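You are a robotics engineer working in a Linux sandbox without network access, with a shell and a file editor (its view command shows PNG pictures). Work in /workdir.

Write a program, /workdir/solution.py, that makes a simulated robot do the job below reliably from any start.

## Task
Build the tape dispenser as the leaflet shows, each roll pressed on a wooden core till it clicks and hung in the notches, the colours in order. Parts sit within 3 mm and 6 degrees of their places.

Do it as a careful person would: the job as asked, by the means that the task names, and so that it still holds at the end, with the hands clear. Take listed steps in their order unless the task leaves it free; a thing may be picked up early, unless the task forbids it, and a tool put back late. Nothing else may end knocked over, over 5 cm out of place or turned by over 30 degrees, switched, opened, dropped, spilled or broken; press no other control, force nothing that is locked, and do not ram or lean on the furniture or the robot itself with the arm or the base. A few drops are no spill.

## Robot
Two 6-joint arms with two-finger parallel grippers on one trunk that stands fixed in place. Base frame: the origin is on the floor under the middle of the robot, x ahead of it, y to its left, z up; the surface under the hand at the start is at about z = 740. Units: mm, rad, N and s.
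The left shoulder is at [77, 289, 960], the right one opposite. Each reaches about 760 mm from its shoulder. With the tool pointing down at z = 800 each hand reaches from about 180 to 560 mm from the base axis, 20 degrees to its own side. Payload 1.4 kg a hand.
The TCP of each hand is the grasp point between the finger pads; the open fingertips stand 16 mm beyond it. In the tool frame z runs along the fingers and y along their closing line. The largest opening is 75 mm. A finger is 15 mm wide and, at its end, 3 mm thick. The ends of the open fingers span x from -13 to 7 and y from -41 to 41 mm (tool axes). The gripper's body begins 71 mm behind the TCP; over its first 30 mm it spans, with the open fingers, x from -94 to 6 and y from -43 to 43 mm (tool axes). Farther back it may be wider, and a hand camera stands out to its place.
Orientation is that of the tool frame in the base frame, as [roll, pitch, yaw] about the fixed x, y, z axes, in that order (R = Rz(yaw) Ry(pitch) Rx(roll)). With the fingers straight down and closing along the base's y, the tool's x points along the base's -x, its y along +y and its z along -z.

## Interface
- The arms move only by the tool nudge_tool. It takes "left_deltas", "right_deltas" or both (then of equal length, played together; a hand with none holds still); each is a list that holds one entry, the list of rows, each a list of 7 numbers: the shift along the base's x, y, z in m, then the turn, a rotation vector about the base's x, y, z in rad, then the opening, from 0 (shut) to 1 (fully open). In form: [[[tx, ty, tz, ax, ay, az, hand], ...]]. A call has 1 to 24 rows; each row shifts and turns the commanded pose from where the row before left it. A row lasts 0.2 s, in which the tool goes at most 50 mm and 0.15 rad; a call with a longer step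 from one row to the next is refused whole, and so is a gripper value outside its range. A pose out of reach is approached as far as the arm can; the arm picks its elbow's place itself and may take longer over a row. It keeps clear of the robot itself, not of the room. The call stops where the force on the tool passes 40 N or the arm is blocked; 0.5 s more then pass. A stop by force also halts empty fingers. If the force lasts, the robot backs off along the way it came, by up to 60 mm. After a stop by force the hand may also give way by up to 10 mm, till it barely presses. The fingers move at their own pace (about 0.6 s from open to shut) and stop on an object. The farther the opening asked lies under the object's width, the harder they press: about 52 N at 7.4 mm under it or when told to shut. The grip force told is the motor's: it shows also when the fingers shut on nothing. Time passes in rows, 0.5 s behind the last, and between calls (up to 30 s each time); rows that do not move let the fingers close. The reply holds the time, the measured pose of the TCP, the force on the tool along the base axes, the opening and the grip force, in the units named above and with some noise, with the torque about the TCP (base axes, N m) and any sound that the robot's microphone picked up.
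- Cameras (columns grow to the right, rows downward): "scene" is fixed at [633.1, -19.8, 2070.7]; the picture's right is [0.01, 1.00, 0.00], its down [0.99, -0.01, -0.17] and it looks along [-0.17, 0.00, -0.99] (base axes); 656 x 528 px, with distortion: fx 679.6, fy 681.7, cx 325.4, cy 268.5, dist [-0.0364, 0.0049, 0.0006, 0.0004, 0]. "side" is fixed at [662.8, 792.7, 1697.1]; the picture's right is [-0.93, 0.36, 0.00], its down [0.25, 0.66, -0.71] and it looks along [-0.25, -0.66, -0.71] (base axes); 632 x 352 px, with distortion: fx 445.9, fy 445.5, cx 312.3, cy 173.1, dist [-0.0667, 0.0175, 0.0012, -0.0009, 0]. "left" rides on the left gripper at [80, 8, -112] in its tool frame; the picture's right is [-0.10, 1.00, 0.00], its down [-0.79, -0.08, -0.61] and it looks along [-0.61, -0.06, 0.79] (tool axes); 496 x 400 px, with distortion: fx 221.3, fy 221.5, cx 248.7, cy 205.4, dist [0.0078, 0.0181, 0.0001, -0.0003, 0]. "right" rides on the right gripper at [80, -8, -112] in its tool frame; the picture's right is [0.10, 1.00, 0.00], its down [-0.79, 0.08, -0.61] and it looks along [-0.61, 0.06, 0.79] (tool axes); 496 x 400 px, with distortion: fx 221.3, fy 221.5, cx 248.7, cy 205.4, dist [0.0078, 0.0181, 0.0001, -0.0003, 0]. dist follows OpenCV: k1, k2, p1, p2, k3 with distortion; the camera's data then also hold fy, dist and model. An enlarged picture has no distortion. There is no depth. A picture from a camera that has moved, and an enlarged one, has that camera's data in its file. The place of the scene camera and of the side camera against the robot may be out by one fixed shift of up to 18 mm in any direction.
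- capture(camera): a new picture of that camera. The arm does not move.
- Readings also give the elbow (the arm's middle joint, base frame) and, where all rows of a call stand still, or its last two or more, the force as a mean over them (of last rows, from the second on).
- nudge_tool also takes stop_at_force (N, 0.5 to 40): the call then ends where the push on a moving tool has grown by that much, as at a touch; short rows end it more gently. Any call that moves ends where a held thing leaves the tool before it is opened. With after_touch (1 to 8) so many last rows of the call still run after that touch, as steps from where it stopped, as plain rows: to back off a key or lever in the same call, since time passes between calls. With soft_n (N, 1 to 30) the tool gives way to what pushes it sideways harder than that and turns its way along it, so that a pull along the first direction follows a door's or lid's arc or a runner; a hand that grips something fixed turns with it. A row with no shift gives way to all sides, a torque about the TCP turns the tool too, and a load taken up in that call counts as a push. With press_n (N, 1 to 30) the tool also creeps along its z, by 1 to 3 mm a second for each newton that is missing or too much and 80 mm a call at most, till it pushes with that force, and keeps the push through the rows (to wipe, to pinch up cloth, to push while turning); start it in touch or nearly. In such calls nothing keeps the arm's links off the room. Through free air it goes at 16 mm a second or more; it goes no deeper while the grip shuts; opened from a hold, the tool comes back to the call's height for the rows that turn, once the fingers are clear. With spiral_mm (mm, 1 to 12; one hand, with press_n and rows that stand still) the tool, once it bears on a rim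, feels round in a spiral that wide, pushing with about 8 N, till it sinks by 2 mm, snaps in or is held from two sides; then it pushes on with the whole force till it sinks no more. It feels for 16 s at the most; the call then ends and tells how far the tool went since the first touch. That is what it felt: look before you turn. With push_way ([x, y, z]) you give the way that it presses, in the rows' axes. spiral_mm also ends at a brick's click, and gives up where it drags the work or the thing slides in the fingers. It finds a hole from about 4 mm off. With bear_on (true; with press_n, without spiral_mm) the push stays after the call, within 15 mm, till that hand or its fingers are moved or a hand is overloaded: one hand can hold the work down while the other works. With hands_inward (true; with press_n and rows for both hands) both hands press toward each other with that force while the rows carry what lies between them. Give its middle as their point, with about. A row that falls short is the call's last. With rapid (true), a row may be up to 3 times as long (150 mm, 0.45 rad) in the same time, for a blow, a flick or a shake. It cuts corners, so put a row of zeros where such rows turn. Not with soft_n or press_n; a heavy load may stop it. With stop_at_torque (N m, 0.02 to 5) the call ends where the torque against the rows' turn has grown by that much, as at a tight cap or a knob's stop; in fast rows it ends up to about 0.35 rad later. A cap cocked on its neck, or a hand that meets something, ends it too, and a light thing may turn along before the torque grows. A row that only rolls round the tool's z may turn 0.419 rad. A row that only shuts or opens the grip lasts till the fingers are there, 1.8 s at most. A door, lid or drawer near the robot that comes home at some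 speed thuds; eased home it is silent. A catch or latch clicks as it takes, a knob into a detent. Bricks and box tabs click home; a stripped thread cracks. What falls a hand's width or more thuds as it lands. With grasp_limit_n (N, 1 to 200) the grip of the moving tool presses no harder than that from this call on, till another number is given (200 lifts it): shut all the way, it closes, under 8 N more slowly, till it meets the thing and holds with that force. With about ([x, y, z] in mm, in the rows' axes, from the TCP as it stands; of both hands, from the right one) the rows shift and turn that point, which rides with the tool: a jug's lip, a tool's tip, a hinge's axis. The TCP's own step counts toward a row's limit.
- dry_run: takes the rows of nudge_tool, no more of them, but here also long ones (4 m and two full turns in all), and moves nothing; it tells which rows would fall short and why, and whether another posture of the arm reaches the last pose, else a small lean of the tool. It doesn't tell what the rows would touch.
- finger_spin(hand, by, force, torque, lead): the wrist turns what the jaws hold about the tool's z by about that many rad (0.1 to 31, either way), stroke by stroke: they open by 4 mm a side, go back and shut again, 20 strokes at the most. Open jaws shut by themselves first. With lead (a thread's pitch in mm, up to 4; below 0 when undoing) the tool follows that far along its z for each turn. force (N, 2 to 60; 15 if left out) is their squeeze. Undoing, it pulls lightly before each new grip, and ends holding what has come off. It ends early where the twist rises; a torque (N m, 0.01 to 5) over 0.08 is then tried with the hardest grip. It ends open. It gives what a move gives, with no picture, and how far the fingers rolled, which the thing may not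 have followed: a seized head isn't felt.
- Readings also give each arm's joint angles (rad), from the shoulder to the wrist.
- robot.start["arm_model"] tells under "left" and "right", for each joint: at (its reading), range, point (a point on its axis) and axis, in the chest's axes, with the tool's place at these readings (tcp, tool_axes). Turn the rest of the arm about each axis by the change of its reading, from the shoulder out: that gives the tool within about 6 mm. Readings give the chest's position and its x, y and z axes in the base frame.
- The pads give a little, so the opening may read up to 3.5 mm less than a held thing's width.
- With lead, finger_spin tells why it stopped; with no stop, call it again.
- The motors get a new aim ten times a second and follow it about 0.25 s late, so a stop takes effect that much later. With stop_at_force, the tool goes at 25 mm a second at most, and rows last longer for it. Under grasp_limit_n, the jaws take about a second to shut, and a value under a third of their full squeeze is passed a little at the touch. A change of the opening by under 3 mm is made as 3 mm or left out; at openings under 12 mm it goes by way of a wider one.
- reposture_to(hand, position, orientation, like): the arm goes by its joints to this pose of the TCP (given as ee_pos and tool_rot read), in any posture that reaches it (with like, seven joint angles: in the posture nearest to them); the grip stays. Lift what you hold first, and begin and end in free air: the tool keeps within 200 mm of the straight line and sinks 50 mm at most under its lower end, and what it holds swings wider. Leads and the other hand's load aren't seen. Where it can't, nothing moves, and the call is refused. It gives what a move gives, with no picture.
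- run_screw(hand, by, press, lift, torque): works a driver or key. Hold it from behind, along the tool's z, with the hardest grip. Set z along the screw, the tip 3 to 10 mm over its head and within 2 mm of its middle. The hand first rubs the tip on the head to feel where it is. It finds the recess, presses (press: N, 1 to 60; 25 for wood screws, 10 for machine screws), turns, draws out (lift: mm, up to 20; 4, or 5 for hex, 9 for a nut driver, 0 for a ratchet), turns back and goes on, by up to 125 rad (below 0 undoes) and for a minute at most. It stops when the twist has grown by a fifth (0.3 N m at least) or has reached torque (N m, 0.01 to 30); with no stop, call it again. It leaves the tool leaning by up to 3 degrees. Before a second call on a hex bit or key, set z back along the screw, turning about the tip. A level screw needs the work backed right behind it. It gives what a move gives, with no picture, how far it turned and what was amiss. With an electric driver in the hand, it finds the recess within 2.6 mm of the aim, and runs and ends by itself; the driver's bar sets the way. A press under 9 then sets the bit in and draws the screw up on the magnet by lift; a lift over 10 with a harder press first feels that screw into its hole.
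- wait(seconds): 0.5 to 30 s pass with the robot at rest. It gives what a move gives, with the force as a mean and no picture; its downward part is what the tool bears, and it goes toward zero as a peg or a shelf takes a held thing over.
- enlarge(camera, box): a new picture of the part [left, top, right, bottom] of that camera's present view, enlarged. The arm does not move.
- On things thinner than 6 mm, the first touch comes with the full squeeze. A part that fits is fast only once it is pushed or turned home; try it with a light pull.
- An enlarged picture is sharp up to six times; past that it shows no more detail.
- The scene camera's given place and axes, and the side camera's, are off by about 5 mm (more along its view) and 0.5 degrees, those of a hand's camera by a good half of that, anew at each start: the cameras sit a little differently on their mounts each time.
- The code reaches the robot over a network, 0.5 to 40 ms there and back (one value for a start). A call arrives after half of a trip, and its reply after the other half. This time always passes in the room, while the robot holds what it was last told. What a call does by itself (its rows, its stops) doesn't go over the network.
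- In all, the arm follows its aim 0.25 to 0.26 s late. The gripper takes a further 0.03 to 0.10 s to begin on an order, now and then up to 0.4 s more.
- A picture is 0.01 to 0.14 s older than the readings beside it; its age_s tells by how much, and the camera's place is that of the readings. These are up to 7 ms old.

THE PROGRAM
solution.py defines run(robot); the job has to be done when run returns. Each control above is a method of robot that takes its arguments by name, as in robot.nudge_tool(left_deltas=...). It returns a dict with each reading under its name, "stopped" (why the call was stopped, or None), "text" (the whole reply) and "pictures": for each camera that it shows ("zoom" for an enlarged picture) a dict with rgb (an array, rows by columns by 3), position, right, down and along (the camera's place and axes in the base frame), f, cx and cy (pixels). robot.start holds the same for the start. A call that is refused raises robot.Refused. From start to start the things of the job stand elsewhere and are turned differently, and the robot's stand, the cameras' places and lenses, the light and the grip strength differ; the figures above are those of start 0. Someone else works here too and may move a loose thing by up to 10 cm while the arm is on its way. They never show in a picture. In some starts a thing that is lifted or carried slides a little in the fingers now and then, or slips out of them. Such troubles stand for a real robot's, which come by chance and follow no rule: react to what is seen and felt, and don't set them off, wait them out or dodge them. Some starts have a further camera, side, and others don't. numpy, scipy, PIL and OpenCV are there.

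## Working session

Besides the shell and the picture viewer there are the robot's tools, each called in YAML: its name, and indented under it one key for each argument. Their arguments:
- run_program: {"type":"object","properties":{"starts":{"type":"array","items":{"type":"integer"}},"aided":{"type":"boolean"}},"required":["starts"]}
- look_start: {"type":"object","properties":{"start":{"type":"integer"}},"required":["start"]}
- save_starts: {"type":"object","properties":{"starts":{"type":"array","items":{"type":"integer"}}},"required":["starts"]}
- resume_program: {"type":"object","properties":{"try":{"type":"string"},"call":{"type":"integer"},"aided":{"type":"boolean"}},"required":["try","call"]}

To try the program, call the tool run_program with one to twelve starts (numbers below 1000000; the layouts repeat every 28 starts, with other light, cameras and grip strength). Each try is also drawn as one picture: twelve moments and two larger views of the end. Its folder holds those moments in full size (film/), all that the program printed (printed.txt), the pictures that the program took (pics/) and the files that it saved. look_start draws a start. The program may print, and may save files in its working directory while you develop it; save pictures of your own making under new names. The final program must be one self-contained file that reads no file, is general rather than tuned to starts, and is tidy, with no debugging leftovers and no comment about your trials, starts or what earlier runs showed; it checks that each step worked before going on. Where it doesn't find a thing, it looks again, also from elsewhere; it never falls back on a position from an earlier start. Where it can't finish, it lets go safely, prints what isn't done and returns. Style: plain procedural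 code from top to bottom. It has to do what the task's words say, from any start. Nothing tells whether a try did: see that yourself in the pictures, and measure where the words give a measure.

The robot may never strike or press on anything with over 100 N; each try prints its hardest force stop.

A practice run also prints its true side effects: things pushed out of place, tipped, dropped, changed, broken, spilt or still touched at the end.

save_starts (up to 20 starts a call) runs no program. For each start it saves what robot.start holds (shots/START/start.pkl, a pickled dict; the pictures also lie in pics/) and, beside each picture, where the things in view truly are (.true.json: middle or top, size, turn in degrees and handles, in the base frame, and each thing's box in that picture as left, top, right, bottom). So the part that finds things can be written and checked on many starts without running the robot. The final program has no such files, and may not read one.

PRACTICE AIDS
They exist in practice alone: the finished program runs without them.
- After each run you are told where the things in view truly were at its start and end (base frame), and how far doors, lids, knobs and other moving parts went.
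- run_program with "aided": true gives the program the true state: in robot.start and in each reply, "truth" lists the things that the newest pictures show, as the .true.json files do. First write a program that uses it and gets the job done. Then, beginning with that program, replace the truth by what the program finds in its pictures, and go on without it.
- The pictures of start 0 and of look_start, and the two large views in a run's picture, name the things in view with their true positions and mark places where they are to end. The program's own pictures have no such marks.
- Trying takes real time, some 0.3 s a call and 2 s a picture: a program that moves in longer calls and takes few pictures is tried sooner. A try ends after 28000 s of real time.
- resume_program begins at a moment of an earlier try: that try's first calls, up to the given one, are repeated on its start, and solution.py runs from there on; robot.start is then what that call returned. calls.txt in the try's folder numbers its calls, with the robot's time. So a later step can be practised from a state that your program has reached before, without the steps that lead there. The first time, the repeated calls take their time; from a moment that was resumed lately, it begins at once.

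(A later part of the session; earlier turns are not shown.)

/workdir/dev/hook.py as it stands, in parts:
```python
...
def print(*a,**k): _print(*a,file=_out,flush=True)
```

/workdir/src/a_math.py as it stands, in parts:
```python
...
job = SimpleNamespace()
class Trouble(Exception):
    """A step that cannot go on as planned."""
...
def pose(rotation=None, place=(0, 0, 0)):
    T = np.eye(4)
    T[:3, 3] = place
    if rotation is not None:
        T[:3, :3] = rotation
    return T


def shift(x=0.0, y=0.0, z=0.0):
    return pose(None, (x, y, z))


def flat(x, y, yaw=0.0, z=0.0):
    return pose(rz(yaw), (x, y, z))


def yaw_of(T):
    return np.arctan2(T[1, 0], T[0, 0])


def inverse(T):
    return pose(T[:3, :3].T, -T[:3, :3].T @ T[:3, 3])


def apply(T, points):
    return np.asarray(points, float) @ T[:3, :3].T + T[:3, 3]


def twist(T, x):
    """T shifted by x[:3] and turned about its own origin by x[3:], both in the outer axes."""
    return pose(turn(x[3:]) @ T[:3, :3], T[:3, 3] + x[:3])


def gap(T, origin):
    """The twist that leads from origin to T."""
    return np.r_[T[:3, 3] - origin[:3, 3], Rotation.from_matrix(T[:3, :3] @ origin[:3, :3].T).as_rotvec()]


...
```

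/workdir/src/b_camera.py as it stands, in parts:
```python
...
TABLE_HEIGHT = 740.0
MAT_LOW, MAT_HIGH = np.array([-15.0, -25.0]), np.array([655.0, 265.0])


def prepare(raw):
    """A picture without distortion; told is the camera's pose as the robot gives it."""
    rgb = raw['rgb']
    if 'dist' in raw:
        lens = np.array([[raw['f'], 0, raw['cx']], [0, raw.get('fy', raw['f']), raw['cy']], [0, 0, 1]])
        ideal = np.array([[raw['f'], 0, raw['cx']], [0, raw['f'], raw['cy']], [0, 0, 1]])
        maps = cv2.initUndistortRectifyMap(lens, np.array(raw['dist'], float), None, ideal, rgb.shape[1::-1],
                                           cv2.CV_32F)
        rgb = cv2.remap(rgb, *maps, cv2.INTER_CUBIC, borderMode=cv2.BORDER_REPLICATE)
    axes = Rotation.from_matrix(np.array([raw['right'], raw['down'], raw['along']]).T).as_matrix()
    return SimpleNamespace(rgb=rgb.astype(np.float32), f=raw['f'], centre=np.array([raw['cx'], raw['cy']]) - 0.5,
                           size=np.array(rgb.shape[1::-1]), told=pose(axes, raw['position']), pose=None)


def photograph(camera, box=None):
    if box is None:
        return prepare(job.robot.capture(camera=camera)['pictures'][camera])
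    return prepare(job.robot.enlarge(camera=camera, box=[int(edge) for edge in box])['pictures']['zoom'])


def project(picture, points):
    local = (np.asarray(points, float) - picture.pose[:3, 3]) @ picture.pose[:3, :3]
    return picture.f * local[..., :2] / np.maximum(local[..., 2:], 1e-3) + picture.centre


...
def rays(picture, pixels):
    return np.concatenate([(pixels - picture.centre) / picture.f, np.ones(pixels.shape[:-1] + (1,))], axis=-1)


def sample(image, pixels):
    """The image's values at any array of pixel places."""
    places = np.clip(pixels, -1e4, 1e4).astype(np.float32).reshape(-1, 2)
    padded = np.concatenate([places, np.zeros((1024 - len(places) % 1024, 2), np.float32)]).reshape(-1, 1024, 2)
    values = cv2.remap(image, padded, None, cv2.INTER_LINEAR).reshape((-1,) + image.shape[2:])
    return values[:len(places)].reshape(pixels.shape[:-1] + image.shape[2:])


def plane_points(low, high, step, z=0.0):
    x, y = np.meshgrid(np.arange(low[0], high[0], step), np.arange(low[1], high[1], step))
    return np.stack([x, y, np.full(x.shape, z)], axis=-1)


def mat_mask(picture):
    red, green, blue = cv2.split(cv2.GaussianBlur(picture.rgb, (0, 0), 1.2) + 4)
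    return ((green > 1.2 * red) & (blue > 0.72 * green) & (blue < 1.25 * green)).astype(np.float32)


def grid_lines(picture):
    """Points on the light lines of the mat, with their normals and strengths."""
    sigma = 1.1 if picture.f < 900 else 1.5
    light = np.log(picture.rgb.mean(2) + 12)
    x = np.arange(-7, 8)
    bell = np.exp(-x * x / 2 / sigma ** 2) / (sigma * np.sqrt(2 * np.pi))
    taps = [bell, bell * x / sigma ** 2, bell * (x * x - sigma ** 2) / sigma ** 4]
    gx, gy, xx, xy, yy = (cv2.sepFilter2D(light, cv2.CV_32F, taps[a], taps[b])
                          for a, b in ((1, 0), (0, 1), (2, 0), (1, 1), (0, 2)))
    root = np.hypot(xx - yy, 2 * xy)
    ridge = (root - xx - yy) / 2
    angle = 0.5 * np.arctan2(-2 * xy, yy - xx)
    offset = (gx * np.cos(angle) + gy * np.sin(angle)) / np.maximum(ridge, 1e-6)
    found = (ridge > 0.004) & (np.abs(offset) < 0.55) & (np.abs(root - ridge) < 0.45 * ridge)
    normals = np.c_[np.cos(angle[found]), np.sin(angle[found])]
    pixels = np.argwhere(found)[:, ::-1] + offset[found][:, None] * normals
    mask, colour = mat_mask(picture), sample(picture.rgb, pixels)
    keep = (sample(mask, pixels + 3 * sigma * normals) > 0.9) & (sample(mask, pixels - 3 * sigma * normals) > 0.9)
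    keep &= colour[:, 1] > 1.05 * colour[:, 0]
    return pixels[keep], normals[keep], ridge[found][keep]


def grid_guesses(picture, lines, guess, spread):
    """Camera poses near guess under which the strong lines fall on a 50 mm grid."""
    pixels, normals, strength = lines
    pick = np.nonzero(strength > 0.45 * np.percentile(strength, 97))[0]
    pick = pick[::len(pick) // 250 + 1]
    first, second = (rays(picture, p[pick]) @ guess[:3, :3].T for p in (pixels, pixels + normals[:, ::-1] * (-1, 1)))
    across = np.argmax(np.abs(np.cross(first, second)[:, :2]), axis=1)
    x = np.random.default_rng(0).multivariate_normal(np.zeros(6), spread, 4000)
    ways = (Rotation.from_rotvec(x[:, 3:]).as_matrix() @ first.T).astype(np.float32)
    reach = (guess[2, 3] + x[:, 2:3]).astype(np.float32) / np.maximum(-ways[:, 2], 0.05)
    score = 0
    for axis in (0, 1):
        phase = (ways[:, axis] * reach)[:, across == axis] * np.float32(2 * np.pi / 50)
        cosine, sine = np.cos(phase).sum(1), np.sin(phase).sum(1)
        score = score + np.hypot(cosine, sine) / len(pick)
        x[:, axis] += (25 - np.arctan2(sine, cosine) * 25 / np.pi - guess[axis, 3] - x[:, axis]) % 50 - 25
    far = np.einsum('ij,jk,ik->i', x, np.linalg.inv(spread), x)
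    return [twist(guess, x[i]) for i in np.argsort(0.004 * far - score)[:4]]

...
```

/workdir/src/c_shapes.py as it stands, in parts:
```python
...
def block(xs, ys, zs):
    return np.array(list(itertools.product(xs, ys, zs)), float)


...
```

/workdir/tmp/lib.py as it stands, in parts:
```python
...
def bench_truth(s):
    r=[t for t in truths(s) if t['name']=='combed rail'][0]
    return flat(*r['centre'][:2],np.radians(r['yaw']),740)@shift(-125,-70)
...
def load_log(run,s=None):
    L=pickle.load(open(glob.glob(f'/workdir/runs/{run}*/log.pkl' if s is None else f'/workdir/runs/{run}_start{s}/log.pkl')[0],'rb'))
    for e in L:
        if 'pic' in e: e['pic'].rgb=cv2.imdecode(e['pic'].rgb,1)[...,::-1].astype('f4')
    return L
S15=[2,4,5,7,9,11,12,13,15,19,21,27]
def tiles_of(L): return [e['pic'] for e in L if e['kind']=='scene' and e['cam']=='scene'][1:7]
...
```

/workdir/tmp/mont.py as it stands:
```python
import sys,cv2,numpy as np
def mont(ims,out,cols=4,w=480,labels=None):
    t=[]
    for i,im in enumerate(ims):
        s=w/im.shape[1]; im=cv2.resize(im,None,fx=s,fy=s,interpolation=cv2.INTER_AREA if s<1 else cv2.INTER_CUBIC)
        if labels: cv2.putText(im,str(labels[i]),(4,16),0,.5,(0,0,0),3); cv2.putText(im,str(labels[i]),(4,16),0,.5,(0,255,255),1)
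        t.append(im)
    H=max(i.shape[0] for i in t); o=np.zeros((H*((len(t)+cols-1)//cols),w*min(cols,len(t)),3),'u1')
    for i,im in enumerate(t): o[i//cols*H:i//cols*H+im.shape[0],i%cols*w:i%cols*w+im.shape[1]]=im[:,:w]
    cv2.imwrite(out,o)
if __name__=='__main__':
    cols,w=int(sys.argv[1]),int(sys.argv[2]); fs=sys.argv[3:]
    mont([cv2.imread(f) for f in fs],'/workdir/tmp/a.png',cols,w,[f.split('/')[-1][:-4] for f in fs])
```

```bash
cd /workdir; python - <<'E'
import re
s=open('src/b_camera.py').read()
head=s[:s.index('def grid_lines')]
new='''def grid_lines(picture):
    """Points on the light lines of the mat: rays through each, along its line and beside it, and its strength."""
    sigma = 1.1 if picture.f < 900 else 1.5
    light = np.log(picture.rgb.mean(2) + 12)
    x = np.arange(-7, 8)
    bell = np.exp(-x * x / 2 / sigma ** 2) / (sigma * np.sqrt(2 * np.pi))
    taps = [bell, bell * x / sigma ** 2, bell * (x * x - sigma ** 2) / sigma ** 4]
    gx, gy, xx, xy, yy = (cv2.sepFilter2D(light, cv2.CV_32F, taps[a], taps[b])
                          for a, b in ((1, 0), (0, 1), (2, 0), (1, 1), (0, 2)))
    root = np.hypot(xx - yy, 2 * xy)
    ridge = (root - xx - yy) / 2
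    angle = 0.5 * np.arctan2(-2 * xy, yy - xx)
    offset = (gx * np.cos(angle) + gy * np.sin(angle)) / np.maximum(ridge, 1e-6)
    found = (ridge > 0.004) & (np.abs(offset) < 0.55) & (np.abs(root - ridge) < 0.45 * ridge)
    normals = np.c_[np.cos(angle[found]), np.sin(angle[found])]
    pixels = np.argwhere(found)[:, ::-1] + offset[found][:, None] * normals
    mask, colour = mat_mask(picture), sample(picture.rgb, pixels)
    keep = (sample(mask, pixels + 3 * sigma * normals) > 0.9) & (sample(mask, pixels - 3 * sigma * normals) > 0.9)
    keep &= colour[:, 1] > 1.05 * colour[:, 0]
    pixels, normals, strength = pixels[keep], normals[keep], ridge[found][keep]
    return (rays(picture, np.stack([pixels, pixels + normals[:, ::-1] * (-1, 1), pixels + normals])),
            strength / np.percentile(np.r_[strength, 0.02], 97))


def grid_guesses(lines, guess, spread):
    """Camera poses near guess under which the strong lines fall on a 50 mm grid."""
    pick = np.nonzero(lines[1] > 0.45)[0]
    pick = pick[::len(pick) // 250 + 1]
    first, second = lines[0][:2, pick] @ guess[:3, :3].T
    across = np.argmax(np.abs(np.cross(first, second)[:, :2]), axis=1)
    x = np.random.default_rng(0).multivariate_normal(np.zeros(6), spread, 4000)
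    ways = (Rotation.from_rotvec(x[:, 3:]).as_matrix() @ first.T).astype(np.float32)
    reach = (guess[2, 3] + x[:, 2:3]).astype(np.float32) / np.maximum(-ways[:, 2], 0.05)
    score = 0
    for axis in (0, 1):
        phase = (ways[:, axis] * reach)[:, across == axis] * np.float32(2 * np.pi / 50)
        cosine, sine = np.cos(phase).sum(1), np.sin(phase).sum(1)
        score = score + np.hypot(cosine, sine) / max(len(pick), 1)
        x[:, axis] += (25 - np.arctan2(sine, cosine) * 25 / np.pi - guess[axis, 3] - x[:, axis]) % 50 - 25
    far = np.einsum('ij,jk,ik->i', x, np.linalg.inv(spread), x)
    return [twist(guess, x[i]) for i in np.argsort(0.004 * far - score)[:4]]


def grid_fit(lines, camera, guess, spread):
    """Refines a camera pose on the grid; also tells how many strong lines' points fit, and their share."""
    local, strength = lines
    prior, index, strong = np.linalg.inv(spread), np.arange(len(strength)), strength > 0.45
    for pitch, width in ((50, 4), (50, 2.5), (50, 1.5), (50, 0.8), (10, 0.6), (10, 0.4), (10, 0.4)):
        ways = local @ camera[:3, :3].T
        hit, along, beside = ways * (camera[2, 3] / np.maximum(-ways[..., 2:], 0.05))
        axis = np.argmin(np.abs(along - hit)[:, :2], axis=1)
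        scale = np.abs(beside - hit)[index, axis] + 1e-6
        usable = (np.abs(along - hit)[index, axis] < 0.3 * np.abs(along - hit)[index, 1 - axis]) & (scale < 2.5)
        error = (hit[index, axis] + camera[axis, 3] + pitch / 2) % pitch - pitch / 2
        slope = np.eye(3)[axis] - np.outer(hit[index, axis] / hit[:, 2], (0, 0, 1))
        J = np.c_[slope, np.cross(hit, slope)]
        weight = (usable & (strong | (pitch == 10))) * np.minimum(2 * strength, 1) ** 2
        weight *= 0.02 / (1 + (error / np.maximum(width, 0.5 * scale)) ** 2) ** 2 / (scale ** 2 + (width / 2) ** 2)
        step = np.linalg.solve(J.T * weight @ J + prior, J.T @ (weight * error) + prior @ gap(camera, guess))
        camera = twist(camera, -step)
    fits = usable & strong & (np.abs((hit[index, axis] + camera[axis, 3] + 25) % 50 - 25) < np.maximum(scale, 0.5))
    return camera, int(fits.sum()), fits.sum() / max((usable & strong).sum(), 1)


def localise(picture, lines, guess, spread):
    """Sets the picture's pose from the grid. Returns the number of line points that bear it out, or 0."""
    doubt = np.sqrt(np.trace(spread[:3, :3]))
    camera, count, share = guess, 0, 0
    if len(lines[1]) > 100:
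        starts = [guess] + (grid_guesses(lines, guess, spread) if doubt > 3 else [])
        camera, count, share = max((grid_fit(lines, start, guess, spread) for start in starts), key=lambda fit: fit[1])
    if count and doubt > 12 and any(thing.shape.edges is not None for thing in job.things):
        def agreement(candidate):
            picture.pose = candidate
            return sum(evidence(thing.shape, thing.pose, [picture], slack=2.5)[0]
                       for thing in job.things if thing.shape.edges is not None)
        camera = max((shift(50 * i, 50 * j) @ camera for i in (-1, 0, 1) for j in (-1, 0, 1)), key=agreement)
    x = gap(camera, guess)
    good = count > 60 and share > 0.75 and x @ np.linalg.solve(spread, x) < 50
    picture.pose = camera if good else guess
    return count if good else 0


def find_mat(picture):
    """Sets the pose of a picture of the scene camera from the outline of the mat."""
    picture.pose = shift(z=-TABLE_HEIGHT) @ picture.told
    mask, step, best = mat_mask(picture), 4, (-np.inf, None)
    points = plane_points((-800, -800), (800, 800), step)
    size = ((MAT_HIGH - MAT_LOW) / step).round().astype(int)
    for yaw in np.radians(np.arange(-180, 0, 1.5)):
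        frame = flat(400, 0, yaw)
        view = sample(mask, project(picture, apply(frame, points)))
        inner, outer = (cv2.boxFilter(view, -1, tuple(size + rim), normalize=False) for rim in (0, 16))
        _, score, _, (column, row) = cv2.minMaxLoc(2 * inner - outer)
        if score > best[0]:
            best = score, frame @ shift(*(points[row, column, :2] - (MAT_LOW + MAT_HIGH) / 2))
    if best[0] < 0.2 * size.prod():
        raise Trouble('the cutting mat is not in view')
    picture.pose = inverse(best[1]) @ picture.pose


def bench_frame(picture):
    """The frame of the mat in the base frame, by a picture of the scene camera."""
    middle = shift(*(MAT_LOW + MAT_HIGH) / 2)
    bench = picture.told @ inverse(picture.pose) @ middle
    return flat(*bench[:2, 3], yaw_of(bench), TABLE_HEIGHT) @ inverse(middle)


def scene_tiles():
    """Enlarged pictures of the whole work area by the scene camera."""
    tiles, size = [], (AREA_HIGH - AREA_LOW) / (3, 2)
    for corner in plane_points(AREA_LOW, AREA_HIGH - 1, size).reshape(-1, 3):
        pixels = project(job.scene, corner + block((-15, size[0] + 15), (-15, size[1] + 15), (0, 30)))
        low, high = np.clip([pixels.min(0), pixels.max(0)], 0, job.scene.size)
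        if np.all(high - low > 40):
            tiles.append(photograph('scene', np.r_[low, high]))
            tiles[-1].pose = job.scene.pose @ inverse(job.scene.told) @ tiles[-1].told
    return tiles


def refine_scene(tiles):
    """Sharpens the scene camera's pose on the grid in its enlarged pictures."""
    found = [grid_lines(tile) for tile in tiles]
    local = [lines[0] @ tile.told[:3, :3].T @ job.scene.told[:3, :3] for lines, tile in zip(found, tiles)]
    pivot = np.eye(6)
    pivot[:3, 3:] = np.cross(np.eye(3), job.scene.pose[:3, 3] - (*(MAT_LOW + MAT_HIGH) / 2, 0)).T
    pivot[:3, 2] = (job.scene.pose[:3, 3] - (*(MAT_LOW + MAT_HIGH) / 2, 0)) / job.scene.pose[2, 3]
    localise(job.scene, (np.concatenate(local, axis=1), np.concatenate([lines[1] for lines in found])),
             job.scene.pose, pivot @ np.diag([6, 6, 15, 0.008, 0.008, 0.015]) ** 2 @ pivot.T)
    for tile in tiles:
        tile.pose = job.scene.pose @ inverse(job.scene.told) @ tile.told


'''
head=head.replace("MAT_LOW, MAT_HIGH = np.array([-15.0, -25.0]), np.array([655.0, 265.0])","MAT_LOW, MAT_HIGH = np.array([-15.0, -25.0]), np.array([655.0, 265.0])\nAREA_LOW, AREA_HIGH = np.array([-60.0, -60.0]), np.array([720.0, 450.0])")
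head=head.replace("""    x, y = np.meshgrid(np.arange(low[0], high[0], step), np.arange(low[1], high[1], step))
""","""    x, y = np.meshgrid(*(np.arange(*span) for span in zip(low, high, step * np.ones(2))))
""")
head=head.replace("told=pose(axes, raw['position']), pose=None)","told=pose(axes, raw['position']), pose=None,\n                           hand=[])")
open('src/b_camera.py','w').write(head+new)
E
cat > tmp/t.py <<'E'
exec(open('tmp/lib.py').read())
job.things=[]
for s in S15:
    L=load_log('015',s); sc=L[0]['pic']; T=tiles_of(L); job.scene=sc
    t0=time.time(); find_mat(sc); g=sc.pose.copy(); t1=time.time(); refine_scene(T)
    found=[grid_lines(t) for t in T]
    print(s,np.abs(T[0].told-sc.told).max().round(3),gap(sc.pose,g)*(1,1,1,57,57,57),gap(bench_frame(sc),bench_truth(s))[[0,1,5]]*(1,1,57),round(t1-t0,1),round(time.time()-t1,1),[ (lambda f:(f[1],round(float(f[2]),2)))(grid_fit(l,t.pose,t.pose,np.eye(6)*1e-8)) for l,t in zip(found,T)][:5:2])
E
python tmp/t.py
```

```text
2 0.0 [11.23  0.45 -7.79  0.24  0.44 -0.18] [-8.75 -4.65  0.18] 1.4 0.7 [(2571, 1.0), (3154, 1.0), (1824, 1.0)]
4 0.0 [ 18.43  13.64 -15.99   0.26   0.31  -0.11] [-1.98  9.11  0.11] 0.9 0.6 [(2564, 1.0), (3514, 1.0), (1680, 0.99)]
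5 0.0 [  1.64   9.59 -11.12  -0.06  -0.04  -0.14] [0.96 0.57 0.14] 1.0 0.8 [(2486, 1.0), (3532, 0.99), (2177, 0.99)]
7 0.0 [10.77 19.78 -6.04 -0.47  0.29 -0.17] [-1.16 -6.55  0.17] 1.0 0.6 [(2089, 1.0), (3583, 1.0), (2143, 0.99)]
9 0.0 [ -2.19  10.51 -18.24   0.46  -0.23  -0.98] [-1.43 13.94 -0.52] 0.9 0.6 [(3367, 1.0), (3390, 0.99), (2296, 1.0)]
11 0.0 [ 11.72 -10.26  -1.28   0.46   0.44   0.21] [-10.77  -2.74  -0.2 ] 0.9 0.7 [(2683, 1.0), (3242, 1.0), (2193, 1.0)]
12 0.0 [-11.04   6.59 -13.14  -0.32  -0.07   0.23] [12.91  1.48 -0.23] 0.9 0.7 [(2377, 1.0), (2855, 1.0), (1958, 1.0)]
13 0.0 [-18.8   -3.77 -11.61   0.1   -0.24  -0.29] [-9.91  0.66  0.29] 0.9 0.5 [(2071, 1.0), (3183, 1.0), (2036, 1.0)]
15 0.0 [ 1.49 22.91 -7.2  -0.42 -0.06 -0.21] [  9.71 -14.67   0.21] 0.9 0.5 [(2182, 1.0), (3260, 1.0), (1635, 1.0)]
19 0.0 [-10.25  -4.87  -5.28   0.47   0.01  -0.29] [-2.99  9.81  0.29] 0.9 0.6 [(1948, 1.0), (3323, 1.0), (2221, 1.0)]
21 0.0 [-7.84  0.56 -8.56  0.19 -0.35 -0.22] [3.44 0.47 0.22] 1.0 0.7 [(2622, 1.0), (3291, 1.0), (2116, 1.0)]
27 0.0 [  4.6   15.27 -15.68  -0.01  -0.09  -0.07] [4.97 2.   0.07] 0.9 0.4 [(1973, 0.99), (1741, 0.99), (796, 0.99)]
```

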